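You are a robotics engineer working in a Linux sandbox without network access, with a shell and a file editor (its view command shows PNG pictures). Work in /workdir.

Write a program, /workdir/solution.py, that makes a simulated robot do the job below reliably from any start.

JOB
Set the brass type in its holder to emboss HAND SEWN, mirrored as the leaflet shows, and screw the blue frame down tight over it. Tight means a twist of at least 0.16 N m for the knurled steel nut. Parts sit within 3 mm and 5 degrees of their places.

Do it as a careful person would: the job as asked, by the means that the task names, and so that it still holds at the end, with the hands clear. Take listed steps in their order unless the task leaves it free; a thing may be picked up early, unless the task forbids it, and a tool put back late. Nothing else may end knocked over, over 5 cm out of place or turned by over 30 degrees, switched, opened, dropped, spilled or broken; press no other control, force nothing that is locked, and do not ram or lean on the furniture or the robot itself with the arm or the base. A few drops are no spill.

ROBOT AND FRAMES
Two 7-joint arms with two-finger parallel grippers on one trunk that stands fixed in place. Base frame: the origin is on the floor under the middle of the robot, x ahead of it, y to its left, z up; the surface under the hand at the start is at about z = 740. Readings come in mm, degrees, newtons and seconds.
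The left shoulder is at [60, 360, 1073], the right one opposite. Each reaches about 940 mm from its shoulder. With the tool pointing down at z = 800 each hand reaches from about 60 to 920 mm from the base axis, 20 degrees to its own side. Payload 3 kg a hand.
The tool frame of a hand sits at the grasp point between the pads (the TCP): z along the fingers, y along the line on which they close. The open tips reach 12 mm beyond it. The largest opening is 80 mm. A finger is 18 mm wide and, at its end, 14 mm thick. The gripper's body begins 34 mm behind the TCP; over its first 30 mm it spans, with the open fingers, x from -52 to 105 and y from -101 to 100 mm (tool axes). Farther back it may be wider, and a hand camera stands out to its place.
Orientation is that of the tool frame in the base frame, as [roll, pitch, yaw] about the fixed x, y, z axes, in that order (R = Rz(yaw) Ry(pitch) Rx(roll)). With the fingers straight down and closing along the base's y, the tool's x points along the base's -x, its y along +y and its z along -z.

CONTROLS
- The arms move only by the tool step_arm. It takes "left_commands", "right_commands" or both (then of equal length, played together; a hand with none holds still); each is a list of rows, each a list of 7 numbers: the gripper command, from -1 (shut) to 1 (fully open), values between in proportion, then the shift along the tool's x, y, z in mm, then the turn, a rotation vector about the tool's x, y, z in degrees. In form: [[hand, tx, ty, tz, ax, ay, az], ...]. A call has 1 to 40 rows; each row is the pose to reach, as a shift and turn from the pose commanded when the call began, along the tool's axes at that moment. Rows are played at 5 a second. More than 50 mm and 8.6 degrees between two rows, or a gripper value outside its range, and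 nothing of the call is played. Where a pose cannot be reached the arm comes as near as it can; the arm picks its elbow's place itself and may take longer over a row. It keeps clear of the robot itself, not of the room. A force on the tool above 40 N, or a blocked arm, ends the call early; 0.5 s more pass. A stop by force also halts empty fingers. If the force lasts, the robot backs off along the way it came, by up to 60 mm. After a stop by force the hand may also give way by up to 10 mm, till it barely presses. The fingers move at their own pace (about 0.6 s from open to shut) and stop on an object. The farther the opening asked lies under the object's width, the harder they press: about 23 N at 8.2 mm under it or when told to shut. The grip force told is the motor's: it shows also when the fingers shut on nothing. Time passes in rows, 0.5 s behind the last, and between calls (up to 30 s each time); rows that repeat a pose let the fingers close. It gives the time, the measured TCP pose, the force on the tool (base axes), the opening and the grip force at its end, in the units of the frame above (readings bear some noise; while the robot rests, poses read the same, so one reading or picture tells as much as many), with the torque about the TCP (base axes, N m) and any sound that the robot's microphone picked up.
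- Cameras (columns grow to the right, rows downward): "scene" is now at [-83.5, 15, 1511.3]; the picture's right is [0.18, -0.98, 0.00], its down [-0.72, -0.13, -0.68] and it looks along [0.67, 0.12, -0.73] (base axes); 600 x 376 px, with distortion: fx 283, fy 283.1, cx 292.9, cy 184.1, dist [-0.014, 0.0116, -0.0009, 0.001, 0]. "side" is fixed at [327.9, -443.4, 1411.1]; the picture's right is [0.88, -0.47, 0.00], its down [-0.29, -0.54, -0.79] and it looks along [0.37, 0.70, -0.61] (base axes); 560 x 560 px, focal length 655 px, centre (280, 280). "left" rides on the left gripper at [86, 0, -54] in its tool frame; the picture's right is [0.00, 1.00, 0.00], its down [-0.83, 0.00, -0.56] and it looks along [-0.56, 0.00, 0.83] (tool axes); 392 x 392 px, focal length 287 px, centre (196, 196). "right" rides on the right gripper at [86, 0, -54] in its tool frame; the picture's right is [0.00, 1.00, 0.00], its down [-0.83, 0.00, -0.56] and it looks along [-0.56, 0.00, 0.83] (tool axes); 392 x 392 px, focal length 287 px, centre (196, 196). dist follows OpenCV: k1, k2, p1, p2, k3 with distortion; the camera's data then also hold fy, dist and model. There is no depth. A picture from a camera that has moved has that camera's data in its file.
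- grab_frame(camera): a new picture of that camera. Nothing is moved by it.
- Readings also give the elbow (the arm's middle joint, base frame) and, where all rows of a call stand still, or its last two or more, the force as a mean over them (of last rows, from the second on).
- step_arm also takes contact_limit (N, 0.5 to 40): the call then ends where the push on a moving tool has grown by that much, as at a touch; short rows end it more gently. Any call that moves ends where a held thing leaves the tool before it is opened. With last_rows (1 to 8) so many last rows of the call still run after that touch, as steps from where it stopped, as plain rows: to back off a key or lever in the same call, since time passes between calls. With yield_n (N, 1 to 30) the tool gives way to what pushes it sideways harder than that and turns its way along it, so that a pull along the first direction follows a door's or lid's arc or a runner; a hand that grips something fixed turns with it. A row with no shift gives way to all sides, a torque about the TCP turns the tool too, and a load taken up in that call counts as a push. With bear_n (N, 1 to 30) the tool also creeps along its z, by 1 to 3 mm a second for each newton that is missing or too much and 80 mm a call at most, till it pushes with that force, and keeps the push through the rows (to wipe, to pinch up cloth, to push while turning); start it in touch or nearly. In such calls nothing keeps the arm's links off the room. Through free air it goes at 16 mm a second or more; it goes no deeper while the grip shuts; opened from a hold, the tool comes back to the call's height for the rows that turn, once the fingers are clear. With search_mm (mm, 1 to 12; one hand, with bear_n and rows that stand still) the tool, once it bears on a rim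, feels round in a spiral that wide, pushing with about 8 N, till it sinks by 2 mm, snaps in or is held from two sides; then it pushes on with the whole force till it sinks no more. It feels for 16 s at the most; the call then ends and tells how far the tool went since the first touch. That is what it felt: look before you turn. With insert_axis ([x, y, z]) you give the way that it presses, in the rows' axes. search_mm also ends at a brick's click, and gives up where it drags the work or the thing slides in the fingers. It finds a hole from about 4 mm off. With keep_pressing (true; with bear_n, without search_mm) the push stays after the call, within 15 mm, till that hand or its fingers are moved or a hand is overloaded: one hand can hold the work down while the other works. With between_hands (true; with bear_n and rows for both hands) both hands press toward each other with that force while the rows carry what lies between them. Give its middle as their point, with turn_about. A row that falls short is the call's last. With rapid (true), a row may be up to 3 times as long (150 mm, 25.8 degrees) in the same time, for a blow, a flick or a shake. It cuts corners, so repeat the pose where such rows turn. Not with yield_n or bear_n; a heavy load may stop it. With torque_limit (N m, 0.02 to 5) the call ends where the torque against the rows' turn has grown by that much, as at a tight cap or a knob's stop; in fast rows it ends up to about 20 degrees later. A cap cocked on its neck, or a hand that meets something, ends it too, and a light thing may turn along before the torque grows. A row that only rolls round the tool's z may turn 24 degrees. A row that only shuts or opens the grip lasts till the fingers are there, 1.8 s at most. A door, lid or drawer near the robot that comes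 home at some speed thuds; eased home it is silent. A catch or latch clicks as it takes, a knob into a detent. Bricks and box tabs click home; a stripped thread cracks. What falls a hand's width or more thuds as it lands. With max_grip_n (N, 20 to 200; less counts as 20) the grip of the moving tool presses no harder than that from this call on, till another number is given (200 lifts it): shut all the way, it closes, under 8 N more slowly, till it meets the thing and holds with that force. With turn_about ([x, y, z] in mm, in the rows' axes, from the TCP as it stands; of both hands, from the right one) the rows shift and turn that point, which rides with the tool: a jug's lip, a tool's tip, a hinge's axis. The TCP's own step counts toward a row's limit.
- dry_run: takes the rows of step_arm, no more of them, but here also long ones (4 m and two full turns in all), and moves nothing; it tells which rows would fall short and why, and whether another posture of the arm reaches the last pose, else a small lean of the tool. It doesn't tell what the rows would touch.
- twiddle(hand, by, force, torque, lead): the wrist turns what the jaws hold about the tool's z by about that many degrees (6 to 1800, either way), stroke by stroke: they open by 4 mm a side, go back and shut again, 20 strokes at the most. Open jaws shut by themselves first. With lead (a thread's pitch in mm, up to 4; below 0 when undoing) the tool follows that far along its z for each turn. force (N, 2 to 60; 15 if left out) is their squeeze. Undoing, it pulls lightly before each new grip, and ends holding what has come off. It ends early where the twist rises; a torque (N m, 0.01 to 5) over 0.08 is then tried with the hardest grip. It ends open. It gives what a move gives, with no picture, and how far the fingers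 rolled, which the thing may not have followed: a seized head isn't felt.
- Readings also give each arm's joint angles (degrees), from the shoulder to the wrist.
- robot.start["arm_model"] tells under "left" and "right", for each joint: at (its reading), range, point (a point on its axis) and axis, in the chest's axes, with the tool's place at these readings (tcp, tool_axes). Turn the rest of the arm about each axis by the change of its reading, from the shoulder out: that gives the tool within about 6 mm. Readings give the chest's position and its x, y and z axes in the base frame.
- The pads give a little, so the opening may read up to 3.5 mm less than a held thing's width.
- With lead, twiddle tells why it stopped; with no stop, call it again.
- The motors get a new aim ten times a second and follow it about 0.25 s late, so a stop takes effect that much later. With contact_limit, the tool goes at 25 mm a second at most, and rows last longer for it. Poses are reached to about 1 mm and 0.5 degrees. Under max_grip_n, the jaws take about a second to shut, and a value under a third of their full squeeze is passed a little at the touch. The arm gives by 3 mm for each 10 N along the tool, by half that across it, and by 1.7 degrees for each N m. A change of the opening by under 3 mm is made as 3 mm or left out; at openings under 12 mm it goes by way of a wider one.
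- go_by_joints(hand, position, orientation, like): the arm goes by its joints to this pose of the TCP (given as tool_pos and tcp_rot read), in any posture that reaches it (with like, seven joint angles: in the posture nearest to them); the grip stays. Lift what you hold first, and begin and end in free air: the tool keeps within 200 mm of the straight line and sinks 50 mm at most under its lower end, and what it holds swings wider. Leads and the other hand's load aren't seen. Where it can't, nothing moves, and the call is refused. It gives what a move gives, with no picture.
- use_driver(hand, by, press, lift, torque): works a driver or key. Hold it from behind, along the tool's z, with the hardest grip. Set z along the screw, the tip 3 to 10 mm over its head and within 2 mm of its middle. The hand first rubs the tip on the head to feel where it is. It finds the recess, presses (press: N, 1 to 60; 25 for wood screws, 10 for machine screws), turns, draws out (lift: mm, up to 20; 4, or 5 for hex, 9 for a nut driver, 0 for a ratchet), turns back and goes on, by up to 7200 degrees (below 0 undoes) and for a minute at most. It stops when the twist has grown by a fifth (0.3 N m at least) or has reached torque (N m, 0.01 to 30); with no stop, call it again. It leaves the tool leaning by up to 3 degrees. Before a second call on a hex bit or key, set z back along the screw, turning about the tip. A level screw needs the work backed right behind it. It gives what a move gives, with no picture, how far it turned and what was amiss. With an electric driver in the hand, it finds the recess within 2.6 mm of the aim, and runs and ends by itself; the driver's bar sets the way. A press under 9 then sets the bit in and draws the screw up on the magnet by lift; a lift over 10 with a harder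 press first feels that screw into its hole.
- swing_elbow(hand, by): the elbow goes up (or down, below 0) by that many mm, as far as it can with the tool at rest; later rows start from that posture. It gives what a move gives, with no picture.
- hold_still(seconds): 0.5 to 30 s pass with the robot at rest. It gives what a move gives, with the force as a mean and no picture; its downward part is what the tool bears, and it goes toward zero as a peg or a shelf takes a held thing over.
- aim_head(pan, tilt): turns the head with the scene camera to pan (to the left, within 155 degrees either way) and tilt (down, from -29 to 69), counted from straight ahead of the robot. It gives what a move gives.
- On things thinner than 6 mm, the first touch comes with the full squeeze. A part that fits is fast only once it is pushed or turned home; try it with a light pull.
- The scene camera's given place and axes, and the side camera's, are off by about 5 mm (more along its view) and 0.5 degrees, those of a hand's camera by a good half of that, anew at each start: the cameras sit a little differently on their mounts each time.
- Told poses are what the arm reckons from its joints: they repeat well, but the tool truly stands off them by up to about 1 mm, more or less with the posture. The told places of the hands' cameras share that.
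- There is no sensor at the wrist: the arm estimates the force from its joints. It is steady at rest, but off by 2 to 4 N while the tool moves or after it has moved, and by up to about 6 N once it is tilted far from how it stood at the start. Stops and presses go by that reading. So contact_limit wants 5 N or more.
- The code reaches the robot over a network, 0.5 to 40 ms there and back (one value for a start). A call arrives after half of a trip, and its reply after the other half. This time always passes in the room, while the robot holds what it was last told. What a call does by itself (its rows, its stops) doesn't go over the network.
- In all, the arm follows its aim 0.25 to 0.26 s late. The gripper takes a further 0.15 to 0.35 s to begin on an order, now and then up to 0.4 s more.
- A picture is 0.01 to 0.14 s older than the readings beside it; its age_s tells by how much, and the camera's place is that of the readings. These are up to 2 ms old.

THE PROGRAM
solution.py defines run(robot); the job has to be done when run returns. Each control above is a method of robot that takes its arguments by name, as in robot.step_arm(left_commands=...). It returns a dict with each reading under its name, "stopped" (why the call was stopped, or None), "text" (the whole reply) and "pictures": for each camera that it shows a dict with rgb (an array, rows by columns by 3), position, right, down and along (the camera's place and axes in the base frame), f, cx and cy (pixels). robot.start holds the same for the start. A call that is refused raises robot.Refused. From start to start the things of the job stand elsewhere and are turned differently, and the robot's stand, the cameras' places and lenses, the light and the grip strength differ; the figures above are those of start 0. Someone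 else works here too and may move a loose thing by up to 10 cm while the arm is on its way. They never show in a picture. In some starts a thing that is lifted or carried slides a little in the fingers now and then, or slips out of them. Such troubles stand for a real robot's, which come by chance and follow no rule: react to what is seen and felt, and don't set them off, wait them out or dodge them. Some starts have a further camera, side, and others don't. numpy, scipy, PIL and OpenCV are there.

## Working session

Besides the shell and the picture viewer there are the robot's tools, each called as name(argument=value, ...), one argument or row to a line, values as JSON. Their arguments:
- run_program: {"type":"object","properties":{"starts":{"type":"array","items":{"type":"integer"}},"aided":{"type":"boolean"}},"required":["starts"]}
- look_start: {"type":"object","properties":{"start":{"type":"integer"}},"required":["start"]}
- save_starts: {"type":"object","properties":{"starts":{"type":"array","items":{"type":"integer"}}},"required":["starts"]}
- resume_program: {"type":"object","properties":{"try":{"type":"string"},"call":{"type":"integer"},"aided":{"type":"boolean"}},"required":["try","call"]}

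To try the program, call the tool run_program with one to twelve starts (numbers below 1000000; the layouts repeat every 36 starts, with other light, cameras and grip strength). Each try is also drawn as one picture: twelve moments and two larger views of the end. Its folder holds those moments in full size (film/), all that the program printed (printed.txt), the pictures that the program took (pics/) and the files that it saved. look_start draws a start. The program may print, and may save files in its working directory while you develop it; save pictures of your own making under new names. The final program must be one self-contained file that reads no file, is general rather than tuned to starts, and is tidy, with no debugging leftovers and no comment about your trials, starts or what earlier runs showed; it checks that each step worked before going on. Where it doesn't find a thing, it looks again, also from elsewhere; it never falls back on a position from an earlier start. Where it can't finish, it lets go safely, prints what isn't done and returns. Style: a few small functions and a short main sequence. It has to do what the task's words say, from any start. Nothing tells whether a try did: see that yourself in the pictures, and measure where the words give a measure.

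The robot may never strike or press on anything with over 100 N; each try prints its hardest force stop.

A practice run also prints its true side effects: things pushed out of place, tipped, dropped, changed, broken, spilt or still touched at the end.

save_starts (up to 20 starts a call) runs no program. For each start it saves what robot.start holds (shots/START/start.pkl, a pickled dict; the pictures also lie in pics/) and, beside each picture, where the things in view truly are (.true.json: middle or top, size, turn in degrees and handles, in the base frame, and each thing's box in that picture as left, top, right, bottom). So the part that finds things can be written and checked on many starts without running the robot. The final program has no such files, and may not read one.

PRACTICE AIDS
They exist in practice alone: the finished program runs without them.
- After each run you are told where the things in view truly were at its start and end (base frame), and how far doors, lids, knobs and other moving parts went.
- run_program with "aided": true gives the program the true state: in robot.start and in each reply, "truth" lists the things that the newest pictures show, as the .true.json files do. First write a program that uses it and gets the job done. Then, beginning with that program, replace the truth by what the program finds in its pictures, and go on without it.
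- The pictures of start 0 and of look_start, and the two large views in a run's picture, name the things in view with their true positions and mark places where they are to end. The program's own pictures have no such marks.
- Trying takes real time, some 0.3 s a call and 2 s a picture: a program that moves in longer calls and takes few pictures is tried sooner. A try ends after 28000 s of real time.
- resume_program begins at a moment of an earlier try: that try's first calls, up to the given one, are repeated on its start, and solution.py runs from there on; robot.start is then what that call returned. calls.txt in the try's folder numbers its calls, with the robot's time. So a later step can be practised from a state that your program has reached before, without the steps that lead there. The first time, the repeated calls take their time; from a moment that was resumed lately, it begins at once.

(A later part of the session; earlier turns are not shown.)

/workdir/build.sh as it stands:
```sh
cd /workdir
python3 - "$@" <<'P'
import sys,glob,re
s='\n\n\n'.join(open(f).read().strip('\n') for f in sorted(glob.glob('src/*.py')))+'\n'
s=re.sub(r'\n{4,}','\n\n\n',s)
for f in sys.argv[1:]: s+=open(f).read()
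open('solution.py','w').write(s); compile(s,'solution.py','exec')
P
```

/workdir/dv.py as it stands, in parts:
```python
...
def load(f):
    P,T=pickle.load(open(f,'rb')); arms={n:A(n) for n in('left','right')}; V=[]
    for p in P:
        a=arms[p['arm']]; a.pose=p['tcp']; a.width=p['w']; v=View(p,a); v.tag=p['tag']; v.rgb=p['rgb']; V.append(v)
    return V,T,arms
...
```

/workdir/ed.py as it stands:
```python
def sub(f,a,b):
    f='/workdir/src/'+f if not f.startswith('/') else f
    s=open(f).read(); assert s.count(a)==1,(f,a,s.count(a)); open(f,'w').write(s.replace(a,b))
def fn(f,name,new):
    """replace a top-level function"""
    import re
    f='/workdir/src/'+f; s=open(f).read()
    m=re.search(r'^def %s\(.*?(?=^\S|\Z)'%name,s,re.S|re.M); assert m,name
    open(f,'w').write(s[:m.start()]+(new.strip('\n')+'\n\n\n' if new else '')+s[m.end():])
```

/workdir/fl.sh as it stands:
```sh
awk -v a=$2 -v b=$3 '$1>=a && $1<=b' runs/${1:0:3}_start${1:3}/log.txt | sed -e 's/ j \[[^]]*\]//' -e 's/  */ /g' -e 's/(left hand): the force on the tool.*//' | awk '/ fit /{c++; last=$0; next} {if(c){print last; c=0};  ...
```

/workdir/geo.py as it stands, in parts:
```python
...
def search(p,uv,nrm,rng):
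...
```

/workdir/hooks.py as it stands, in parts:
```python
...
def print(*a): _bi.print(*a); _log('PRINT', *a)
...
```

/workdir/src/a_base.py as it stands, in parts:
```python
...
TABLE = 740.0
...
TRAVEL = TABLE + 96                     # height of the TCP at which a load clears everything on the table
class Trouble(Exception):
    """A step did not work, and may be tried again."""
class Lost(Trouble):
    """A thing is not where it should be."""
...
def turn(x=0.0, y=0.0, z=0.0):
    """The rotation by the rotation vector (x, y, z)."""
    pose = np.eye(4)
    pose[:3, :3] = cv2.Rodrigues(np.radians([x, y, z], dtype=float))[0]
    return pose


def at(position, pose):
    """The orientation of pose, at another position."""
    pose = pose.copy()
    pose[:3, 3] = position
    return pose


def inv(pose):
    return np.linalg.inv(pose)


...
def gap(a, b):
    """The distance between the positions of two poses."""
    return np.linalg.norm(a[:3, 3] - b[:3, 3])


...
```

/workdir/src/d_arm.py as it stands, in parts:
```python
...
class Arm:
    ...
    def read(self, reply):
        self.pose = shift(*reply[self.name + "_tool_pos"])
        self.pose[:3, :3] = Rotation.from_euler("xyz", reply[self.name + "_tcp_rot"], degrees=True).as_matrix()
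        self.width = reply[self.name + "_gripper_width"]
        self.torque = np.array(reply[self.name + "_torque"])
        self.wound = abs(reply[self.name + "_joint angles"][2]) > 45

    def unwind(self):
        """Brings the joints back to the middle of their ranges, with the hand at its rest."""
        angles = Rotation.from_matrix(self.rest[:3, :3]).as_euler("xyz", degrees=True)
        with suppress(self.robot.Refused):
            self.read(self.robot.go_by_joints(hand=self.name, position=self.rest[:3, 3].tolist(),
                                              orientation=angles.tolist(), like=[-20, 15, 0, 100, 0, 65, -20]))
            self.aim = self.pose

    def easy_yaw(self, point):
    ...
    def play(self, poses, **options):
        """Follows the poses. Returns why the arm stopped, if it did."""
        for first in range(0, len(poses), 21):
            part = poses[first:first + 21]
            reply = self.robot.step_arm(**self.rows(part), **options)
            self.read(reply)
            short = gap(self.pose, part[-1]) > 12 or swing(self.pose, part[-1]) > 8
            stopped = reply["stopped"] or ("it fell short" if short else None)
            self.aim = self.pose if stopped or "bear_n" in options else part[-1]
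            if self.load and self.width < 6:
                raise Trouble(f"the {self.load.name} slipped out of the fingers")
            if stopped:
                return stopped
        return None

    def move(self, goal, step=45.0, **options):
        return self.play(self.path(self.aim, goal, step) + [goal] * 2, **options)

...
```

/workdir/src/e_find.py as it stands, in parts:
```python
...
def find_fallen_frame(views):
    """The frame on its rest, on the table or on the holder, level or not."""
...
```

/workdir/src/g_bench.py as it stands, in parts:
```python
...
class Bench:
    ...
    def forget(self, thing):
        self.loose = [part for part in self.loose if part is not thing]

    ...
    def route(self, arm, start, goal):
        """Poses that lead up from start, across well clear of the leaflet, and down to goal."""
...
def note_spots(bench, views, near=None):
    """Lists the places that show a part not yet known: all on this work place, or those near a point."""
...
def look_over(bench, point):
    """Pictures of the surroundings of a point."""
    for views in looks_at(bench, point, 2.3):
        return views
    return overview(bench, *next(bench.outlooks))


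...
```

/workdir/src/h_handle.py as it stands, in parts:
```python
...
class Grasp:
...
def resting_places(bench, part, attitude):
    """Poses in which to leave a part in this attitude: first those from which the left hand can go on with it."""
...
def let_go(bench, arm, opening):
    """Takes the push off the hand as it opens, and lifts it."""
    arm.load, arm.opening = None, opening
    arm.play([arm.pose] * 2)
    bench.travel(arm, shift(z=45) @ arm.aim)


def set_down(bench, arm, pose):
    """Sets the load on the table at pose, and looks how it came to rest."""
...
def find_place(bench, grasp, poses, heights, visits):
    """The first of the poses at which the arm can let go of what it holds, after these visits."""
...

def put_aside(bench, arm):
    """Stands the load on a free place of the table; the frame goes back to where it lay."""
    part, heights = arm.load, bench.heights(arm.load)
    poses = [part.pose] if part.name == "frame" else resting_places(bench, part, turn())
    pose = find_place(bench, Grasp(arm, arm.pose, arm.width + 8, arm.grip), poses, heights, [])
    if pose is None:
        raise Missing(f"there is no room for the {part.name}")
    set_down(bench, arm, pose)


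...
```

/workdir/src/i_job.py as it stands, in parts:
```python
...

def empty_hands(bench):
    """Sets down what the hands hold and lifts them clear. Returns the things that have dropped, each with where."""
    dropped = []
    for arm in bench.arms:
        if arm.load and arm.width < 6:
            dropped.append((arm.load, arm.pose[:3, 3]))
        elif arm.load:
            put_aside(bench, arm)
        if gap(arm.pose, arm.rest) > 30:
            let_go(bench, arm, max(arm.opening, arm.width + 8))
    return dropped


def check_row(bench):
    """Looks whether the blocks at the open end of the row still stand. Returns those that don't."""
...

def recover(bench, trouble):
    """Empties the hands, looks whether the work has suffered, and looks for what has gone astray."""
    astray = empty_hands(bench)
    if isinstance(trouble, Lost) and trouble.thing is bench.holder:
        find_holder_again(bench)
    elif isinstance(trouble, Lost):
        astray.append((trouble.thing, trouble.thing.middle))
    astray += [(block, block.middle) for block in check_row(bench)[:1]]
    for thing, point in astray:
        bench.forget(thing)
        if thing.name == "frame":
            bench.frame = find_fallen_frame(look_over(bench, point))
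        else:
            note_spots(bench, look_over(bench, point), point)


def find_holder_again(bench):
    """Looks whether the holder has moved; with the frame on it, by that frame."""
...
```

```bash
cd /workdir; bash fl.sh 034273 598 700 200 | grep -v "^ *[0-9.]* #[0-9]* dry" | head -90
```

```text
 598.1 #335 . l 16 [698.1 522.7 822.6] F [-0.5 0. -0.1] Tz 0.24 w 31.4 0.0 
 598.1 #336 pic 85
 598.1 #336 fit <[693.9 522.8 7.8] y-177.9 t0.0> met 0.80 moved [-0.1 0. 0. ] [ 0. -0. -0.8] [('diamond ', [694.0, 522.0, 764.0], 2.0, 0)]
 601.0 #337 . l 8 {'contact_limit': 12} [698. 523.2 772.7] F [-0.9 -0.2 1.3] Tz 0.26 w 31.4 0.0 
 602.4 #338 . l 2 [698. 523. 772.8] F [-1. -0.4 1.2] Tz 0.23 w 20.4 42.9 
 602.4 #338 hover <[84.1 0. 12. ] y180.0 t0.0> (0 0 45)
 603.9 #339 . l 17 [687.7 454.3 835.7] F [-0.4 1.1 0. ] Tz 0.11 w 0.0 30.0 stopped in row 4 (left hand): the held thing left the tool; the commanded pose is now the measured one 
 603.9 #339 PRINT Setting right: the diamond slipped out of the fingers
 603.9 #339 recover the diamond slipped out of the fingers
 605.0 #340 . l 2 [687.6 454.1 835.8] F [-0.8 0.6 0.4] Tz 0.04 w 8.0 0.1 
 606.5 #341 . l 5 [687.5 454.2 880.8] F [-0.5 0.1 -1.1] Tz 0.09 w 8.0 0.0 
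 606.5 #341 check_row 
 609.7 #342 . l 13 [635.4 135.7 821.9] F [-0.1 0. 0.3] Tz 0.2 w 8.0 0.1 
 609.7 #342 seated H<[635.8 135.6 12. ] y-83.4 t0.0> <[68.6 -0. 12. ] y-0.0 t0.0>
 611.6 #343 . l 3 [635.5 135.7 822. ] F [0. 0.1 0.3] Tz 0.2 w 79.9 0.1 
 611.6 #344 pic 86
 611.6 #344 seated -> True
 611.6 #344 check_row -> ()
 611.6 #344 look_over [687.7 454.3 835.7]
 614.8 #346 . l 13 [ 629.9 426.1 1009.6] F [-0.8 -0.7 0.2] Tz 0.03 w 79.9 0.0 
 614.8 #347 pic 87
 617.0 #348 . l 8 [ 568.4 612.8 1010.2] F [-0.1 0. -1.1] Tz 0.08 w 79.9 0.0 
 617.0 #349 pic 88
 617.0 #349 look_over -> ( )
 617.0 #349 set_block 10
 617.0 #349 inspect block [692.5 605. 740. ]
 620.2 #351 . l 11 [715.4 567.6 835.8] F [-0.2 0.5 -0.3] Tz -0.02 w 79.9 0.0 
 620.2 #352 pic 89
 622.0 #353 . l 6 [671.2 641.4 835.9] F [-0.1 0.9 0.6] Tz 0.08 w 79.9 0.0 
 622.0 #354 pic 90
 622.0 #354 find_block [692.5 605. 740. ] ( )
 622.0 #354 find_block -> unread<[683.7 612.9 15.3] y50.6 t99.7>
 622.0 #354 restage unread<[683.7 612.9 15.3] y50.6 t99.7>
 622.0 #356 take unread<[683.7 612.9 15.3] y50.6 t99.7> G(left <[702.7 597.3 13.3] y140.6 t179.7> o23)
 629.5 #357 . l 8 [702.4 597.6 803.7] F [-0.3 -0.2 0. ] Tz 0.15 w 22.3 0.1 
 629.5 #358 pic 91
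 629.5 #358 fit <[684. 613.1 15.3] y50.8 t99.7> met 0.69 moved [0.3 0. 0.2] [ 0. 0.2 -0. ] [('diamond ', [696.0, 602.0, 752.0], 51.0, 100)]
 632.5 #359 . l 8 {'contact_limit': 12} [703.5 597.1 753.2] F [0. 0.3 0.6] Tz 0.24 w 22.3 0.1 
 633.8 #360 . l 2 [703.6 597.1 753.3] F [0.2 0. 0.8] Tz 0.25 w 14.0 43.1 
 633.8 #360 set_down left <[390.6 96. 15.6] y-65.4 t100.0>
 638.6 #361 . l 21 [367.4 85.8 765.9] F [-0.7 -0.9 -0.8] Tz 0.23 w 14.0 42.9 
 639.3 #362 . l 1 [367.5 85.8 765.8] F [-0.6 -0.9 -0.7] Tz 0.23 w 14.0 43.1 
 642.3 #363 . l 13 {'contact_limit': 7} [367.6 85.8 753.3] F [-0.7 0.9 0.7] Tz 0.19 w 14.0 42.7 stopped in row 12 
 643.4 #364 . l 2 [367.6 85.8 753.3] F [-0.6 0.7 0.3] Tz 0.19 w 26.0 0.0 
 644.9 #365 . l 5 [367.4 85.7 798.4] F [-0.8 0. -1.1] Tz 0.01 w 26.0 0.1 
 644.9 #365 inspect block [377.5 90. 740. ]
 648.1 #367 . l 13 [356. 52.7 835.9] F [-0.9 1.1 0. ] Tz -0.01 w 79.9 0.0 
 648.1 #368 pic 92
 649.9 #369 . l 6 [399.1 125.4 835.8] F [-1.7 -0.5 -0.9] Tz 0.08 w 79.9 0.0 
 649.9 #370 pic 93
 649.9 #370 find_block [377.5 90. 740. ] ( )
 649.9 #370 find_block -> unread<[390.1 97.2 15.1] y-65.4 t99.5>
 649.9 #370 restage -> True
 649.9 #370 restage unread<[390.1 97.2 15.1] y-65.4 t99.5>
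 649.9 #372 take unread<[390.1 97.2 15.1] y-65.4 t99.5> G(left <[367.7 86.9 26.7] y-155.3 t140.5> o23)
 659.6 #373 . l 21 [368.4 86.6 816.9] F [-1.7 -2.7 -1.5] Tz 0.24 w 23.0 0.1 
 660.8 #374 . l 3 [368.4 86.8 817.1] F [-1.5 -2.7 -1.6] Tz 0.25 w 23.0 0.1 
 660.8 #375 pic 94
 660.8 #375 fit <[389.8 96.5 15.1] y-65.6 t99.5> met 0.85 moved [0.6 0.1 0.5] [-0. -0.2 0. ] [('diamond ', [376.0, 90.0, 752.0], -65.0, 100)]
 664.0 #376 . l 9 {'contact_limit': 12} [366.7 86.5 766.7] F [-2.1 -2.4 -0.6] Tz 0.12 w 23.0 0.1 
 665.3 #377 . l 2 [366.7 86.4 766.7] F [-2. -2.2 -1.4] Tz 0.13 w 13.4 42.4 
 665.3 #377 set_down left <[407.5 167.5 2.1] y-23.4 t0.0>
 667.8 #378 . l 21 [384.9 126.5 835.4] F [ 0.1 0.5 -1. ] Tz 0.11 w 13.4 43.2 
 667.8 #378 PRINT Setting right: the left arm did not get where it should: it fell short
 667.8 #378 recover the left arm did not get where it should: it fell short
 667.8 #378 put_aside left
 667.8 #406 PRINT Stopped, as there is no room for the unread. Not in place: diamond, frame, nut, nut
 667.8 #406 put_aside left
 670.9 #435 . l 17 [388. 134. 840.6] F [-0.7 0.3 -1.6] Tz 0.1 w 13.4 43.4 
 671.6 #436 . l 8 [386.3 134.7 848.3] F [-0.6 0.6 -2.4] Tz -0.04 w 13.4 43.2 
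```

```bash
cd /workdir; sed -n 1,110p src/g_bench.py
```

```text
# ---------------------------------------------------------------- the bench

def filled(corners, spacing):
    """Points all over the faces of a box."""
    low, high = corners.min(0), corners.max(0)
    points = grid(*[np.linspace(a, b, int((b - a) / spacing) + 2) for a, b in zip(low, high)])
    return points[((points == low) | (points == high)).any(1)]


HAND = np.concatenate([filled(box(52, 204, -60, -36), 10), filled(box(66, 204, -105, -60), 14),
                       filled(box(24, 50, -100, -47, x=-42), 10), filled(box(100, 140, -150, -105, y=-20), 20),
                       filled(box(100, 100, -290, -150), 30),
                       apply(shift(86, 0, -54) @ turn(y=-34), filled(box(26, 30, -22, 0), 8))])
FINGERS = np.r_[filled(box(20, 15, -9, 12, y=7.5), 4), filled(box(22, 20, -36, -20, y=17), 7)]


def read_map(values, points):
    """The values of a map with cells of 1 mm under some points."""
    return values[tuple(np.clip(np.int32((points - MAP[0, 0])[:, :2].round()), 0, np.array(values.shape) - 1).T)]


def clearance(heights, tool, opening):
    """How far the hand stays above a map of heights."""
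    fingers = FINGERS + [0, opening / 2, 0]
    points = apply(tool, np.r_[HAND, fingers, fingers * [1, -1, 1]])
    return np.min(points[:, 2] - TABLE - read_map(heights, points))


def raised(heights, bodies):
    """A map of heights, in cells of 1 mm, with these convex bodies standing on it."""
    tops = np.zeros_like(heights)
    for body in sorted((body - MAP[0, 0] for body in bodies), key=lambda body: body[:, 2].max()):
        paint(tops, body[:, 1::-1], body[:, 2].max())
    return np.maximum(heights, tops)


class Bench:
    """The two arms, and what is known of the things before them."""

    def __init__(self, robot):
        self.left, self.right = self.arms = [Arm(robot, "left"), Arm(robot, "right")]
        self.holder = self.frame = self.leaflet = None
        self.loose = []                 # blocks and nuts that lie about
        self.fitted = []                # parts on the holder, each with its pose in the holder's frame
        self.spots = []                 # places that are still to be looked at
        self.tried = []                 # tool poses of the grasps on the part at hand
        self.mishaps = 0
        self.outlooks = cycle([(0, 0), (60, -25), (-60, -50)])      # how each overview is shifted and turned
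        self.bare = None                # the map of bare table top
        self.ground = np.zeros(np.int32(np.array(MAP.shape[:2]) * CELL), np.float32)

    @property
    def needed(self):
        return PARTS[len(self.fitted):]

    def map_ground(self, views):
        """Notes the bare table top, and the heights of what stays on it: trays, the frame's rest and the leaflet."""
        self.bare = np.uint8(chart(views, "table", TRAY / 2) > 0.5)
        trays = cv2.morphologyEx(np.uint8(chart(views, "table", TRAY) < 0.5), cv2.MORPH_OPEN, np.ones((28, 28)))
        x, y, _ = np.moveaxis(apply(inv(self.leaflet.pose), MAP), 2, 0)
        leaflet = np.clip((y + 6) * 2.75, 0, 270) * (abs(x) < 218)
        ground = np.float32(np.maximum(trays * TRAY, leaflet))
        ground = cv2.resize(ground, self.ground.shape[::-1], interpolation=cv2.INTER_NEAREST)
        self.ground = raised(ground, [apply(self.frame.pose, body) for body in FRAME_REST])

    def things(self):
        fitted = [Thing(part.name, part.shape, self.holder.pose @ place) for part, place in self.fitted]
        return [self.holder] + [self.frame] * (self.frame is not None) + self.loose + fitted

    def known(self, kind):
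        return [thing for thing in self.things() if thing.kind == kind]

    def forget(self, thing):
        self.loose = [part for part in self.loose if part is not thing]

    def strays(self):
        """The loose parts that lie on the holder or right beside it."""
        return [part for part in self.loose if (abs(apply(inv(self.holder.pose), part.middle)[:2]) < (150, 42)).all()]

    def failures(self, tool):
        """How many grasps like this one have gone wrong."""
        return sum(gap(tool, tried) < 12 and swing(tool, tried) < 25 for tried in self.tried)

    def heights(self, without=None):
        bodies = [apply(t.pose, body) for t in self.things() if t is not without for body in t.shape.bodies]
        unseen = [circle(20, 40 if kind == "block" else 19) + spot for kind, spot in self.spots]
        return raised(self.ground, bodies + unseen)

    def route(self, arm, start, goal):
        """Poses that lead up from start, across well clear of the leaflet, and down to goal."""
        height = max(TRAVEL, min(start[2, 3], goal[2, 3]))
        ends = [at([*pose[:2, 3], max(height, pose[2, 3])], pose) for pose in (start, goal)]
        across = arm.path(*ends)
        halfway = across[len(across) // 2].copy()
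        halfway[2, 3] = max(end[2, 3] for end in ends)
        for back in (0, 50, 100, 150):
            stops = [start, ends[0], *(shift(x=-back) @ pose for pose in (ends[0], halfway, ends[1])), ends[1], goal]
            if gap(at([*start[:2, 3], goal[2, 3]], start), goal) < 8 and swing(start, goal) < 8:
                stops = [start, goal]
            legs = [(a, b) for a, b in zip(stops, stops[1:]) if not np.allclose(a, b, atol=0.01)]
            poses = [pose for leg in legs for pose in arm.path(*leg)]
            if all(clearance(self.ground, pose, arm.opening) > 0 for pose in poses if pose[2, 3] >= TRAVEL):
                break
        return poses + [goal]

    def park(self, arm):
        """Brings an arm to its rest; by its joints from high up, where it cannot follow the straight way."""
        if gap(arm.pose, arm.rest) < 30 and not arm.wound:
            return
```

```bash
cd /workdir; grep -n "#37[0-9] \|#38[0-3] \|#43[3-6] " runs/034_start273/log.txt | cut -c1-420 | head -40; cat hooks.py | head -80
```

```text
1549: 649.9 #370      pic 93
1550: 649.9 #370      find_block [377.5  90.  740. ] ( )
1551: 649.9 #370      find_block -> unread<[390.1  97.2  15.1] y-65.4 t99.5>
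1552: 649.9 #370   restage -> True
1553: 649.9 #370   restage  unread<[390.1  97.2  15.1] y-65.4 t99.5>
1554: 649.9 #372    take  unread<[390.1  97.2  15.1] y-65.4 t99.5> G(left <[367.7  86.9  26.7] y-155.3 t140.5> o23)
1555: 659.6 #373     . l 21  [368.4  86.6 816.9] F [-1.7 -2.7 -1.5] Tz 0.24 w 23.0 0.1 j [ 93  39 -24 131 126 -30 -31]  
1556: 660.8 #374     . l 3  [368.4  86.8 817.1] F [-1.5 -2.7 -1.6] Tz 0.25 w 23.0 0.1 j [ 93  39 -24 131 126 -30 -31]  
1557: 660.8 #375     pic 94
1558: 660.8 #375       fit <[389.8  96.5  15.1] y-65.6 t99.5> met 0.85 moved [0.6 0.1 0.5] [-0.  -0.2  0. ] [('diamond ', [376.0, 90.0, 752.0], -65.0, 100)]
1559: 664.0 #376     . l 9 {'contact_limit': 12} [366.7  86.5 766.7] F [-2.1 -2.4 -0.6] Tz 0.12 w 23.0 0.1 j [ 96  48 -25 129 124 -25 -23]  
1560: 665.3 #377     . l 2  [366.7  86.4 766.7] F [-2.  -2.2 -1.4] Tz 0.13 w 13.4 42.4 j [ 95  48 -24 128 124 -26 -24]  
1561: 665.3 #377    set_down  left <[407.5 167.5   2.1] y-23.4 t0.0>
1562: 667.8 #378     . l 21  [384.9 126.5 835.4] F [ 0.1  0.5 -1. ] Tz 0.11 w 13.4 43.2 j [ 16  27  23 123 164 -33 -87]  
1563: 667.8 #378  PRINT Setting right: the left arm did not get where it should: it fell short
1564: 667.8 #378  recover  the left arm did not get where it should: it fell short
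1565: 667.8 #378   put_aside  left
1566: 667.8 #379    dry: (row 1: joint 5, 6 at its end (1 is at the shoulder); short by 3.0 mm and 3.0 degrees; another posture of the arm reaches the last
1567: 667.8 #380    dry: (row 1: joint 5, 6 at its end (1 is at the shoulder); short by 4.0 mm and 6.0 degrees; another posture of the arm reaches the last
1568: 667.8 #381    dry: (row 2: joint 5, 6 at its end (1 is at the shoulder); short by 3.0 mm and 9.0 degrees; another posture of the arm reaches the last
1569: 667.8 #382    dry: (row 2: joint 5, 6 at its end (1 is at the shoulder); short by 3.0 mm and 6.0 degrees; another posture of the arm reaches the last
1570: 667.8 #383    dry: (row 1: joint 5, 6 at its end (1 is at the shoulder); short by 2.0 mm and 7.0 degrees; another posture of the arm reaches the last
1622: 667.8 #433   dry: (row 2: joint 5, 6 at its end (1 is at the shoulder); short by 5.0 mm and 6.0 degrees; another posture of the arm reaches the last
1623: 667.8 #434   dry: (row 2: joint 5, 6 at its end (1 is at the shoulder); short by 5.0 mm and 7.0 degrees; another posture of the arm reaches the last
1624: 670.9 #435  . l 17  [388.  134.  840.6] F [-0.7  0.3 -1.6] Tz 0.1 w 13.4 43.4 j [ 14  26  24 123 164 -33 -89]  
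1625: 671.6 #436  . l 8  [386.3 134.7 848.3] F [-0.6  0.6 -2.4] Tz -0.04 w 13.4 43.2 j [ 14  25  25 124 164 -33 -89]  


# ======== development hooks
import pickle as _pk, time as _time, traceback as _tb, builtins as _bi
np.set_printoptions(precision=1, suppress=True, linewidth=200)
_LOG = open('log.txt', 'w'); _PICS = []; _S = dict(t=0, n=0, truth=[], depth=0)
def _log(*a): _bi.print('%6.1f #%d' % (_S['t'], _S['n']), ' ' * _S['depth'], *a, file=_LOG, flush=True)
def print(*a): _bi.print(*a); _log('PRINT', *a)
def _fmt(x):
    if isinstance(x, np.ndarray) and x.shape == (4, 4): return '<%s y%.1f t%.1f>' % (x[:3, 3] - [0, 0, TABLE * (x[2, 3] > 500)], heading(x[:, 0]), tilt(x))
    if isinstance(x, Thing): return x.name + _fmt(x.pose)
    if isinstance(x, Grasp): return 'G(%s %s o%.0f)' % (x.arm.name, _fmt(x.tool), x.opening)
    if isinstance(x, (Arm,)): return x.name
    if isinstance(x, (Bench, View, Shape)) or callable(x): return ''
    if isinstance(x, (list, tuple)): return '(' + ' '.join(_fmt(y) for y in x[:4]) + ')'
    if isinstance(x, float): return '%.2f' % x
    if isinstance(x, np.ndarray) and x.ndim > 1: return ''
    return str(x)
class _Robot:
    def __init__(s, r): s._r = r; s.start = r.start; s.Refused = r.Refused
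    def __getattr__(s, k):
        def f(**kw):
            try: r = getattr(s._r, k)(**kw)
            except s.Refused as e: _log('REFUSED', k, e); raise
            finally: _S['n'] += 1
            _S['t'] = r.get('time', _S['t']); _S['r'] = r if 'left_tool_pos' in r else _S.get('r')
            if k == 'grab_frame': _S['pic'] = r['pictures'][kw['camera']]; _S['truth'] = r.get('truth', [])
            if k == 'dry_run' and 'fall short' in r['text']: _log('dry:', r['text'].split('(')[-1][:110] if 0 else r['text'][r['text'].find('('):][:130].replace('\n', ' '))
            if k == 'go_by_joints': _log('UNWIND', kw['hand'], np.array(r[kw['hand'] + '_tool_pos']), np.round(r[kw['hand'] + '_joint angles']), r['stopped'])
            if k == 'step_arm':
                h = 'left' if 'left_commands' in kw else 'right'; o = {a: b for a, b in kw.items() if 'commands' not in a}
                _log('.', h[0], len(kw[h + '_commands']), o or '', np.array(r[h + '_tool_pos']), 'F', np.array(r[h + '_contact_force']), 'Tz', r[h + '_torque'][2], 'w', r[h + '_gripper_width'], r[h + '_grasp_force'], 'j', np.round(r[h + '_joint angles']).astype(int), (r['stopped'] or '')[:130], r.get('sound', ''))
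            return r
        return f
def _wrap(name, result=True):
    f = globals()[name]
    def g(*a, **k):
        _log(name, *[_fmt(x) for x in a]); _S['depth'] += 1
        try: r = f(*a, **k)
        finally: _S['depth'] -= 1
        if r is not None and result: _log(name, '->', _fmt(r))
        return r
    globals()[name] = g
for _n in 'survey inspect find_block find_nut look_over restage take set_down check_grip hover lower seated set_block set_frame screw_nut start_nut recover find_holder find_frame find_leaflet twist put_aside slide_out check_row find_holder_again find_fallen_frame'.split(): _wrap(_n)
_fit = fit
def fit(shape, pose, views, spread, *a, **k):
    r = _fit(shape, pose, views, spread, *a, **k)
    if len(views) == 1 and _PICS:
        near = [t for t in _S['truth'] if np.linalg.norm(np.array(t['centre']) - apply(r[0], shape.middle)) < 12]
        _log('  fit', _fmt(r[0]), 'met %.2f' % r[1], 'moved', (inv(pose) @ r[0])[:3, 3], rotvec(inv(pose) @ r[0]), [(t['name'][:8], t['centre'], t['yaw'], t['tilt']) for t in near])
        _PICS[-1]['fits'].append((shape.points, r[0]))
    return r
import zlib as _zl, base64 as _b64
_RESUME = None; _persist = next_step; _STEP = [-1]
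def _shape_name(s):
    return next(k for k, v in {**BLOCKS, 'HOLDER': HOLDER, 'FRAME': FRAME, 'NUT': NUT, 'NUT_RIM': NUT_RIM, 'LEAFLET': LEAFLET}.items() if v is s)
def _pack(x):
    if isinstance(x, Thing): return dict(_thing=(x.name, _shape_name(x.shape), x.pose))
    if isinstance(x, (list, tuple)): return type(x)(_pack(y) for y in x)
    return x
def _unpack(x):
    if isinstance(x, dict): n, s, p = x['_thing']; return Thing(n, BLOCKS.get(s) or globals()[s], p)
    if isinstance(x, (list, tuple)): return type(x)(_unpack(y) for y in x)
    return x
def next_step(bench):
    global _RESUME
    if _RESUME:
        st = _pk.loads(_zl.decompress(_b64.b64decode(_RESUME))); _RESUME = None; st['bench'].pop('needed', 0)
        _S['n'] = st['n']; vars(bench).update({a: _unpack(b) for a, b in st['bench'].items()})
        for arm, d in zip(bench.arms, st['arms']): vars(arm).update(d)
    k = len(bench.fitted) + (bench.holder is not None)
    st = dict(step=k, n=_S['n'], bench={a: _pack(b) for a, b in vars(bench).items() if a not in ('left', 'right', 'arms', 'outlooks')},
              arms=[{a: b for a, b in vars(arm).items() if a not in ('robot', 'load')} for arm in bench.arms])
    open('state%s.z' % (k if k > _STEP[0] else 'n%d' % _S['n']), 'wb').write(_zl.compress(_pk.dumps(st))); _STEP[0] = max(k, _STEP[0])
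    return _persist(bench)
_look = Arm.look
def _lk(self):
    v = _look(self); _PICS.append(dict(_S['pic'], tcp=self.pose, w=self.width, arm=self.name, lens=self.lens, truth=_S['truth'], fits=[], t=_S['t'], n=_S['n'])); _log('pic', len(_PICS) - 1, *[(t['centre'], t['yaw'], t['tilt']) for t in _S['truth'] if 'nut' in t['name'] and np.linalg.norm(np.array(t['centre']) - self.pose[:3, 3]) < 20]); return v
Arm.look = _lk
_run = run
```

```bash
cd /workdir; sed -n 108,260p src/g_bench.py; sed -n 80,120p hooks.py
```

```text
        """Brings an arm to its rest; by its joints from high up, where it cannot follow the straight way."""
        if gap(arm.pose, arm.rest) < 30 and not arm.wound:
            return
        if arm.play(self.route(arm, arm.aim, arm.rest)):
            arm.move(at([*arm.pose[:2, 3], arm.rest[2, 3]], arm.pose))
        if arm.pose[2, 3] < TABLE + 250:
            raise Trouble(f"the {arm.name} arm does not get to its rest")
        arm.unwind()

    def make_way(self, arm):
        self.park(self.right if arm is self.left else self.left)

    def can_visit(self, arm, goals):
        if not all(map(arm.reaches, goals)):
            return False
        self.make_way(arm)
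        if arm.wound:
            self.park(arm)
        return arm.can_follow([pose for a, b in zip([arm.aim] + goals, goals) for pose in self.route(arm, a, b)])

    def travel(self, arm, goal):
        """Brings an arm to a pose in free air, with the other one out of its way."""
        self.make_way(arm)
        stopped = arm.play(self.route(arm, arm.aim, goal) + [goal] * 2)
        arm.aim = arm.pose
        if stopped:
            raise Trouble(f"the {arm.name} arm did not get where it should: {stopped}")

    def views(self, arm, poses):
        views = []
        for pose in poses:
            arm.opening = SHUT if arm.load else 80.0
            self.travel(arm, pose)
            views.append(arm.look())
        return views


# ---------------------------------------------------------------- looking

def overview(bench, aside, yaw):
    """Pictures of the whole work place, from high up."""
    views = []
    for arm, near, far in ((bench.right, 60, -180), (bench.left, 540, 300)):
        corners = ((600, near), (400, near), (400, far), (600, far))
        poses = [shift(x, y + aside, TABLE + 260) @ turn(z=yaw * arm.side) @ DOWN for x, y in corners]
        views += bench.views(arm, poses)
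    return views


def look_around(bench, arm, thing):
    """Pictures from three sides of the end of a long thing that is nearer to an arm."""
    over = min(apply(thing.pose, [[-90, 0, 95], [90, 0, 95]]), key=lambda end: np.linalg.norm(end - arm.shoulder))
    poses = [shift(*over) @ turn(z=arm.easy_yaw(over) + yaw) @ DOWN for yaw in (110, 0, -110)]
    return bench.views(arm, [pose for pose in poses if bench.can_visit(arm, [pose])])


def survey(bench):
    """Finds leaflet and frame, sets the cameras right by that, finds the holder and notes where parts may lie."""
    views = overview(bench, *next(bench.outlooks))
    bench.leaflet, bench.frame = find_leaflet(views), find_frame(views)
    bench.map_ground(views)
    close = [view for arm in bench.arms for view in look_around(bench, arm, bench.frame)]
    if calibrate(bench.arms, bench.frame, views + close) < 0.7:
        raise Trouble("the pictures of the frame do not agree")
    bench.leaflet, bench.holder = find_leaflet(views), find_holder(views + close)
    bench.map_ground(views)
    note_spots(bench, views)


def note_spots(bench, views, near=None):
    """Lists the places that show a part not yet known: all on this work place, or those near a point."""
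    spots = []
    for kind, find in (("nut", nut_spots), ("block", block_spots)):
        for view, thing in product(views, [bench.leaflet] + bench.known(kind)):
            view.ignore(thing)
        for spot in find(views):
            here = abs(spot[1] - bench.holder.middle[1]) < 485 and spot[0] < 1000
            wanted = here if near is None else apart(spot, near) < 220
            if wanted and all(apart(spot, old) > 15 for _, old in spots + bench.spots):
                spots.append((kind, spot))
    bench.spots[:0] = sorted(spots, key=lambda found: -found[1][1] if near is None else apart(found[1], near))


def looks_at(bench, point, distance=1.0):
    """Pairs of pictures of a point, each from other sides, as far as the hands get there."""
    arms = sorted(bench.arms, key=lambda arm: gap(arm.pose, shift(*point)))
    for pitch, yaw, arm in product((0, 15, 30), np.roll((0, -45, 45, -80, 80), -bench.mishaps), arms):
        frame = shift(*point[:2], TABLE + 16) @ turn(z=heading(point - arm.shoulder) + yaw) @ turn(y=-pitch)
        eyes = np.array([(-50, -25, 134), (-120, 25, 134)]) * (distance + pitch / 120)
        poses = [frame @ shift(*eye + [86, 0, -54]) @ DOWN for eye in eyes]
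        if all(clearance(bench.ground, pose, 80) > 12 for pose in poses) and bench.can_visit(arm, poses):
            yield bench.views(arm, poses)


def look_over(bench, point):
    """Pictures of the surroundings of a point."""
    for views in looks_at(bench, point, 2.3):
        return views
    return overview(bench, *next(bench.outlooks))


def inspect(bench, kind, spot):
    """Takes a close look at a spot, from two sides if need be, and notes the part that lies there."""
    near = [part for part in bench.known(kind) if apart(part.middle, spot) < 80]
    for views in islice(looks_at(bench, spot), 2):
        for view, part in product(views, near):
            view.ignore(part)
        part = (find_nut if kind == "nut" else find_block)(spot, views)
        if part:
            if not any(thing.covers(part.middle) for thing in bench.things()):
                bench.loose.append(part)
            return


def worth_a_look(bench, kind, spot):
    """Whether parts of this kind are lacking, or the spot lies close to one that may have to be grasped."""
    known = Counter(part.name for part in bench.loose)
    missing = Counter(bench.needed) - known
    lacking = missing["nut"] > 0 if kind == "nut" else sum(missing[sign] for sign in SIGNS) > known[UNREAD]
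    return lacking or any(apart(spot, part.middle) < 60 for part in bench.loose)


def find_parts(bench, name):
    """The loose parts of this name; for a sign that shows nowhere, the unread blocks, the nearest in width first."""
    for attempt in range(4):
        if attempt:
            note_spots(bench, overview(bench, *next(bench.outlooks)))
        while wanted := [k for k, spot in enumerate(bench.spots) if worth_a_look(bench, *spot)]:
            inspect(bench, *bench.spots.pop(wanted[0]))
        parts = [(-gap(part.pose, bench.holder.pose), part) for part in bench.loose if part.name == name]
        if not parts and name != "nut":
            parts = [(-abs(np.ptp(p.shape.corners[:, 0]) - SIGNS[name][0]), p) for p in bench.loose if p.name == UNREAD]
        if parts:
            return [part for _, part in ranked(parts)]
    raise Missing(f"no {name} was found")
_run = run
def run(robot):
    t0 = _time.process_time()
    try: _run(_Robot(robot))
    except Exception: _log(_tb.format_exc()); _bi.print(_tb.format_exc()[-700:])
    _bi.print('t', _S['t'], 'calls', _S['n'], 'pics', len(_PICS), 'cpu', round(_time.process_time() - t0))
    for p in _PICS: p['rgb'] = cv2.imencode('.png', p['rgb'])[1]
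    _pk.dump(_PICS, open('pics.pkl', 'wb'))
```

```bash
cd /workdir; grep -n "#37[0-9] " runs/034_start273/log.txt | head -3 | cut -c1-100; grep -n "#36[0-9] " runs/034_start273/log.txt | grep " j " | cut -c1-220; grep -h "did not get where" runs/0[23]*/log.txt | sed 's/.*PRINT//' | grep Setting | sort | uniq -c; grep -l "did not get where" runs/0[23]*/log.txt
```

```text
1549: 649.9 #370      pic 93
1550: 649.9 #370      find_block [377.5  90.  740. ] ( )
1551: 649.9 #370      find_block -> unread<[390.1  97.2  15.1] y-65.4 t99.5>
1538: 633.8 #360     . l 2  [703.6 597.1 753.3] F [0.2 0.  0.8] Tz 0.25 w 14.0 43.1 j [-21  50   0  92   0  38 -60]  
1540: 638.6 #361     . l 21  [367.4  85.8 765.9] F [-0.7 -0.9 -0.8] Tz 0.23 w 14.0 42.9 j [ 14  23  20 149 -39  12 -85]  
1541: 639.3 #362     . l 1  [367.5  85.8 765.8] F [-0.6 -0.9 -0.7] Tz 0.23 w 14.0 43.1 j [ 14  23  20 149 -39  12 -85]  
1542: 642.3 #363     . l 13 {'contact_limit': 7} [367.6  85.8 753.3] F [-0.7  0.9  0.7] Tz 0.19 w 14.0 42.7 j [ 16  25  17 148 -41  11 -83] stopped in row 12 (left hand): the force on the tool changed by as much as was a
1543: 643.4 #364     . l 2  [367.6  85.8 753.3] F [-0.6  0.7  0.3] Tz 0.19 w 26.0 0.0 j [ 16  25  17 148 -41  11 -83]  
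1544: 644.9 #365     . l 5  [367.4  85.7 798.4] F [-0.8  0.  -1.1] Tz 0.01 w 26.0 0.1 j [  6  17  29 151 -30  16 -92]  
1546: 648.1 #367      . l 13  [356.   52.7 835.9] F [-0.9  1.1  0. ] Tz -0.01 w 79.9 0.0 j [ 14  10  30 151 -13  21 -30]  
1548: 649.9 #369      . l 6  [399.1 125.4 835.8] F [-1.7 -0.5 -0.9] Tz 0.08 w 79.9 0.0 j [  6   8  26 154 -11  20 -43]  
      1  Setting right: the left arm did not get where it should: it fell short
runs/020_start114/log.txt
runs/020_start134/log.txt
runs/021_start147/log.txt
runs/021_start154/log.txt
runs/021_start155/log.txt
runs/021_start162/log.txt
runs/034_start273/log.txt
```

```bash
cd /workdir; grep -H "left the tool" runs/0[23]*/log.txt | grep -v " w 0\.[0-9] " | sed 's/stopped in row.*//' | cut -c1-200 | tail -20; echo; grep -h "left the tool" runs/0[23]*/log.txt | wc -l
python3 - <<'E'
import glob,re,numpy as np
from collections import Counter
c=Counter();runs=Counter()
for f in sorted(glob.glob('runs/0[23]*/log.txt')):
    seen=set()
    for l in open(f):
        m=re.search(r' \. ([lr]) .* j \[([^\]]*)\]',l)
        if m:
            j=np.array(m.group(2).split(),float)
            c['all']+=1
            for k,cond in (('j3>45',abs(j[2])>45),('j5>90',abs(j[4])>90),('j5>120',abs(j[4])>120),('j6<0',j[5]<0),('j6<-15',j[5]<-15)):
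                if cond: c[k]+=1; seen.add(k)
    for k in seen: runs[k]+=1
    runs['all']+=1
print(c,runs)
E
grep -n "def find_fallen_frame" -A22 src/e_find.py; grep -n "class Lost" -B6 -A8 src/a_base.py; grep -n "^TRAVEL\|^TABLE" src/*.py; grep -n "^from\|^import" src/a_base.py
```

```text
runs/034_start269/log.txt: 671.4 #387    . l 12 {'contact_limit': 9} [726.2 164.8 785. ] F [ 2.9 -2.5 -2.1] Tz 0.09 w 20.7 21.1 j [  4  49  14  91 -15  42 -66] 

70
Counter({'all': 35338, 'j3>45': 2014, 'j5>90': 153, 'j5>120': 105, 'j6<0': 97, 'j6<-15': 35}) Counter({'all': 88, 'j3>45': 79, 'j6<0': 27, 'j5>90': 26, 'j5>120': 21, 'j6<-15': 8})
68:def find_fallen_frame(views):
69-    """The frame on its rest, on the table or on the holder, level or not."""
70-    level = [seek(FRAME, blue_patch(views, height), views) for height in (0, REST, DECK, STUD_TOP)]
71-    starts = [pose @ turn(x=roll) for _, pose in level for roll in (-15, 0, 15)]
72-    loose = [fit(FRAME, pose, views, (5, 5, 5, 4, 4, 4), reaches=(8, 6, 4, 3, 2, 2))[::-1] for pose in starts]
73-    met, pose = best_of([(met + 0.05, pose) for met, pose in level] + loose)
74-    if met < 0.3:
75-        raise Trouble("the frame is not to be seen")
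76-    return Thing("frame", FRAME, pose)
77-
78-
79-def find_leaflet(views):
80-    pose = find_patch(chart(views, "grey", 0), box(420, 30, -1, 1, y=15), box(460, 60, -1, 1), 0)
81-    return settle("leaflet", LEAFLET, pose, views)
26-
27-
28-class Trouble(Exception):
29-    """A step did not work, and may be tried again."""
30-
31-
32:class Lost(Trouble):
33-    """A thing is not where it should be."""
34-
35-    def __init__(self, thing, message):
36-        super().__init__(message)
37-        self.thing = thing
38-
39-
40-class Missing(Exception):
src/a_base.py:23:TABLE = 740.0
src/a_base.py:25:TRAVEL = TABLE + 96                     # height of the TCP at which a load clears everything on the table
6:from collections import Counter
7:from contextlib import suppress
8:from dataclasses import dataclass
9:from itertools import cycle, islice, product
11:import cv2
12:import numpy as np
13:from scipy.spatial import ConvexHull
14:from scipy.spatial.transform import Rotation
```

```bash
cd /workdir; cp -r src src_bak_034b 2>/dev/null; cat > e1.py <<'E'
from ed import *
sub('src/d_arm.py','''        self.wound = abs(reply[self.name + "_joint angles"][2]) > 45
''','''        joints = np.abs(reply[self.name + "_joint angles"])
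        self.wound = joints[2] > 45 or joints[4] > 100
''')
sub('src/d_arm.py','''    def unwind(self):
        """Brings the joints back to the middle of their ranges, with the hand at its rest."""
        angles = Rotation.from_matrix(self.rest[:3, :3]).as_euler("xyz", degrees=True)
        with suppress(self.robot.Refused):
            self.read(self.robot.go_by_joints(hand=self.name, position=self.rest[:3, 3].tolist(),
                                              orientation=angles.tolist(), like=[-20, 15, 0, 100, 0, 65, -20]))
            self.aim = self.pose
''','''    def unwind(self, point):
        """Brings the joints back to the middle of their ranges, with the hand pointing down at a point."""
        with suppress(self.robot.Refused):
            self.read(self.robot.go_by_joints(hand=self.name, position=point.tolist(), orientation=[180, 0, 180],
                                              like=[-20, 15, 0, 100, 0, 65, -20]))
            self.aim = self.pose
''')
sub('src/d_arm.py','''            if self.load and self.width < 6:
                raise Trouble(f"the {self.load.name} slipped out of the fingers")
''','''            if self.load and (self.width < 6 or "left the tool" in str(stopped)):
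                lost, self.load = self.load, None
                lost.pose = self.pose @ inv(self.grip)
                raise Lost(lost, f"the {lost.name} slipped out of the fingers")
''')
sub('src/g_bench.py','''        if arm.play(self.route(arm, arm.aim, arm.rest)):
            arm.move(at([*arm.pose[:2, 3], arm.rest[2, 3]], arm.pose))
        if arm.pose[2, 3] < TABLE + 250:
            raise Trouble(f"the {arm.name} arm does not get to its rest")
        arm.unwind()
''','''        if arm.play(self.route(arm, arm.aim, arm.rest)):
            above = np.r_[arm.pose[:2, 3], arm.rest[2, 3]]
            if arm.move(at(above, arm.pose)) and arm.pose[2, 3] > TRAVEL - 10:
                arm.unwind(above)
        if arm.pose[2, 3] < TABLE + 250:
            raise Trouble(f"the {arm.name} arm does not get to its rest")
        arm.unwind(arm.rest[:3, 3])
''')
fn('src/h_handle.py','put_aside','''def put_aside(bench, arm):
    """Leaves the load on a free place of the table, upright if may be; else, like the frame, where it lay before."""
    part, heights = arm.load, bench.heights(arm.load)
    attitudes = [] if part.name == "frame" else [turn(), at([0, 0, 0], part.pose)]
    poses = (pose for attitude in attitudes for pose in resting_places(bench, part, attitude))
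    pose = find_place(bench, Grasp(arm, arm.pose, arm.width + 8, arm.grip), poses, heights, [])
    set_down(bench, arm, part.pose if pose is None else pose)
''')
fn('src/i_job.py','empty_hands','''def empty_hands(bench):
    """Sets down what the hands hold, opens them and lifts them clear."""
    for arm in bench.arms:
        if arm.load:
            put_aside(bench, arm)
        if gap(arm.pose, arm.rest) > 30:
            let_go(bench, arm, max(arm.opening, arm.width + 8))
''')
fn('src/i_job.py','recover','''def recover(bench, trouble):
    """Empties the hands, looks whether the work has suffered, and looks for what has gone astray."""
    empty_hands(bench)
    astray = [trouble.thing] if isinstance(trouble, Lost) else []
    for thing in astray + check_row(bench)[:1]:
        bench.forget(thing)
        if thing is bench.holder:
            find_holder_again(bench)
        elif thing.name == "frame":
            bench.frame = find_fallen_frame(look_over(bench, thing.middle))
        else:
            note_spots(bench, look_over(bench, thing.middle), thing.middle)
''')
E
python3 e1.py; grep -n "DOWN =" src/a_base.py; python3 -c "
from scipy.spatial.transform import Rotation as R; print(R.from_euler('xyz',[180,0,180],degrees=True).as_matrix().round())"; grep -n "def at" -A6 src/a_base.py; grep -n "class Thing" -A24 src/*.py | cut -c1-150
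```

```text
123:DOWN = turn(y=180)                      # fingers down, camera toward the robot
[[-1.  0.  0.]
 [ 0.  1.  0.]
 [ 0.  0. -1.]]
59:def at(position, pose):
60-    """The orientation of pose, at another position."""
61-    pose = pose.copy()
62-    pose[:3, 3] = position
63-    return pose
64-
65-
src/e_find.py:5:class Thing:
src/e_find.py-6-    name: str                           # a sign, UNREAD, "nut", "frame", "holder" or "leaflet"
src/e_find.py-7-    shape: Shape
src/e_find.py-8-    pose: np.ndarray
src/e_find.py-9-
src/e_find.py-10-    @property
src/e_find.py-11-    def kind(self):
src/e_find.py-12-        return "block" if self.name in (*SIGNS, UNREAD) else self.name
src/e_find.py-13-
src/e_find.py-14-    @property
src/e_find.py-15-    def middle(self):
src/e_find.py-16-        return apply(self.pose, self.shape.middle)
src/e_find.py-17-
src/e_find.py-18-    def covers(self, point):
src/e_find.py-19-        """Whether a point lies within this thing or under it."""
src/e_find.py-20-        point, above = apply(inv(self.pose), [point, point + [0, 0, 100]])
src/e_find.py-21-        return self.shape.hides(point[None], above)[0]
src/e_find.py-22-
src/e_find.py-23-
src/e_find.py-24-def find_patch(colour, inner, outer, height):
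src/e_find.py-25-    """The pose at which a map is best filled within the box inner, and best left free from there out to outer."""
src/e_find.py-26-    colour = np.float32(np.nan_to_num(colour, nan=0.3))[::2, ::2]
src/e_find.py-27-    half = int(outer[:, 0].max() / CELL / 2) + 4
src/e_find.py-28-    cells = grid(*[np.arange(-half, half + 1) * CELL * 2] * 2, [0])
src/e_find.py-29-    colour, best = cv2.copyMakeBorder(colour, *[half] * 4, cv2.BORDER_CONSTANT), (-1, None)Traceback (most recent call last):
  File "/workdir/e1.py", line 2, in <module>
    sub('src/d_arm.py','''        self.wound = abs(reply[self.name + "_joint angles"][2]) > 45
    ~~~^^^^^^^^^^^^^^^^^^^^^^^^^^^^^^^^^^^^^^^^^^^^^^^^^^^^^^^^^^^^^^^^^^^^^^^^^^^^^^^^^^^^^^^
    ''','''        joints = np.abs(reply[self.name + "_joint angles"])
    ^^^^^^^^^^^^^^^^^^^^^^^^^^^^^^^^^^^^^^^^^^^^^^^^^^^^^^^^^^^^^^^^^^
            self.wound = joints[2] > 45 or joints[4] > 100
            ^^^^^^^^^^^^^^^^^^^^^^^^^^^^^^^^^^^^^^^^^^^^^^
    ''')
    ^^^^
  File "/workdir/ed.py", line 3, in sub
    s=open(f).read(); assert s.count(a)==1,(f,a,s.count(a)); open(f,'w').write(s.replace(a,b))
      ~~~~^^^
FileNotFoundError: [Errno 2] No such file or directory: '/workdir/src/src/d_arm.py'
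```

```bash
cd /workdir; sed -i "s#'src/#'#g" e1.py; python3 - <<'E'
s=open('e1.py').read()
a=s.index("fn('i_job.py','recover'")
s=s[:a]+'''fn('i_job.py','recover',\'\'\'def recover(bench, trouble):
    """Empties the hands, looks whether the work has suffered, and looks for what has gone astray."""
    empty_hands(bench)
    astray = [trouble.thing] if isinstance(trouble, Lost) else []
    if astray and astray[0] is bench.holder:
        astray.clear()
        find_holder_again(bench)
    for thing in astray + check_row(bench)[:1]:
        bench.forget(thing)
        if thing.name == "frame":
            bench.frame = find_fallen_frame(look_over(bench, thing.middle))
        else:
            note_spots(bench, look_over(bench, thing.middle), thing.middle)
\'\'\')
'''
open('e1.py','w').write(s)
E
python3 e1.py; diff -r src_bak_034 src | head -150 | cut -c1-130 | grep -c .; cat mkres.py; sed -n 380,392p runs/034_start269/calls.txt | cut -c1-150; ls runs/034_start273/ runs/034_start269
```

```text
91
"""mkres.py STEPS RUN:STATE ... [extra.py]  (several resume states in one solution.py; stops after STEPS more parts)"""
import sys,base64,zlib,pickle,subprocess,glob
Z=[]
for a in [a for a in sys.argv[2:] if ':' in a]:
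    r,s=a.split(':'); d=glob.glob(f'runs/{r[:3]}_start{r[3:]}')[0]; z=open(f'{d}/state{s}.z','rb').read(); Z.append(base64.b64encode(z))
    print(d[5:],'call',pickle.loads(zlib.decompress(z))['n'])
open('/tmp/res.py','w').write('''
_ALL=%r
_run2=run
def run(robot):
    global _RESUME, PARTS
    def d(z):
        st=_pk.loads(_zl.decompress(_b64.b64decode(z))); return sum(np.linalg.norm(a['pose'][:3,3]-robot.start[a['name']+'_tool_pos']) for a in st['arms']), len(st['bench']['fitted'])
    _RESUME=min(_ALL,key=d); _S['stop']=d(_RESUME)[1]+%s
    _run2(robot)
_ns=next_step
def next_step(bench):
    if len(bench.fitted)>=_S['stop']: raise Missing('test over')
    _ns(bench)
'''%(Z,sys.argv[1]))
subprocess.run(['bash','build.sh','hooks.py','/tmp/res.py',*[a for a in sys.argv[2:] if ':' not in a]])
380 662.6 s step_arm
381 664.4 s step_arm
382 666.5 s step_arm
383 666.5 s grab_frame
384 668.1 s step_arm
385 668.1 s grab_frame
386 669.3 s step_arm
387 671.4 s step_arm
388 672.5 s step_arm
389 673.6 s step_arm
390 675.9 s step_arm
391 677.0 s step_arm
392 678.1 s step_arm
runs/034_start269:
calls.txt
film
film.png
log.txt
pics
pics.pkl
printed.txt
solution.py
state0.z
state1.z
state10.z
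state11.z
state12.z
state13.z
state14.z
state2.z
state3.z
state4.z
state5.z
state6.z
state7.z
state8.z
state9.z
staten424.z
staten437.z
staten638.z

runs/034_start273/:
calls.txt
film
film.png
log.txt
pics
pics.pkl
printed.txt
solution.py
state0.z
state1.z
state10.z
state11.z
state2.z
state3.z
state4.z
state5.z
state6.z
state7.z
state8.z
state9.z
staten349.z
```

```bash
cd /workdir; python3 mkres.py 1 034269:12 034273:n349
```

```text
034_start269 call 376
034_start273 call 349
```

resume_program(
  try="034_start269",
  call=376,
  aided=true,
)

```text
start 269: the program ran to its end; ended at 683 s after 19 calls; force stops 0; side effects: none; picture: runs/035_start269/film.png
truly, at the start (base frame, mm): type holder middle [774.0, 152.0, 758.0], turned -91.0 degrees; diamond type block middle [475.0, 505.0, 756.0], turned -140.0 degrees; letter n type block middle [824.0, 335.0, 756.0], turned 175.0 degrees; letter w type block middle [913.0, 429.0, 756.0], turned 106.0 degrees; letter e type block middle [889.0, -110.0, 756.0], turned 47.0 degrees; letter s type block middle [523.0, 491.0, 756.0], turned 125.0 degrees; blank space block middle [425.0, 303.0, 753.0], turned -63.0 degrees; letter d type block middle [601.0, -223.0, 756.0], turned -7.0 degrees; letter n type block middle [698.0, 392.0, 764.0], turned 83.0 degrees; letter a type block middle [505.0, -66.0, 756.0], turned -32.0 degrees; letter h type block middle [515.0, 361.0, 756.0], turned 13.0 degrees; diamond type block middle [837.0, -64.0, 756.0], turned 16.0 degrees; blue clamp frame middle [592.0, 161.0, 756.0], turned -86.0 degrees; knurled steel nut middle [508.0, 220.0, 745.0], turned 110.0 degrees; knurled steel nut middle [770.0, -182.0, 750.0], turned -45.0 degrees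; letter m type block middle [619.0, -95.0, 764.0], turned -93.0 degrees
truly, at the end (base frame, mm): type holder middle [774.0, 152.0, 758.0], turned -91.0 degrees; diamond type block middle [728.0, 238.0, 768.0], turned 89.0 degrees; letter n type block middle [727.0, 223.0, 768.0], turned 89.0 degrees; letter w type block middle [727.0, 202.0, 768.0], turned -91.0 degrees; letter e type block middle [727.0, 182.0, 768.0], turned -91.0 degrees; letter s type block middle [727.0, 166.0, 768.0], turned -91.0 degrees; blank space block middle [726.0, 152.0, 765.0], turned -91.0 degrees; letter d type block middle [726.0, 137.0, 768.0], turned -91.0 degrees; letter n type block middle [726.0, 120.0, 768.0], turned 89.0 degrees; letter a type block middle [726.0, 102.0, 768.0], turned -91.0 degrees; letter h type block middle [725.0, 84.0, 768.0], turned -91.0 degrees; diamond type block middle [726.0, 67.0, 768.0], turned 89.0 degrees; blue clamp frame middle [727.0, 153.0, 765.0], turned -91.0 degrees; knurled steel nut middle [508.0, 220.0, 745.0], turned 110.0 degrees; knurled steel nut middle [770.0, -182.0, 750.0], turned -45.0 degrees; bare handle rod middle [665.0, -570.0, 860.0], turned -90.0 degrees
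Stopped, as test over. Not in place: nut, nut
t 683.0 calls 395 pics 4 cpu 0
```

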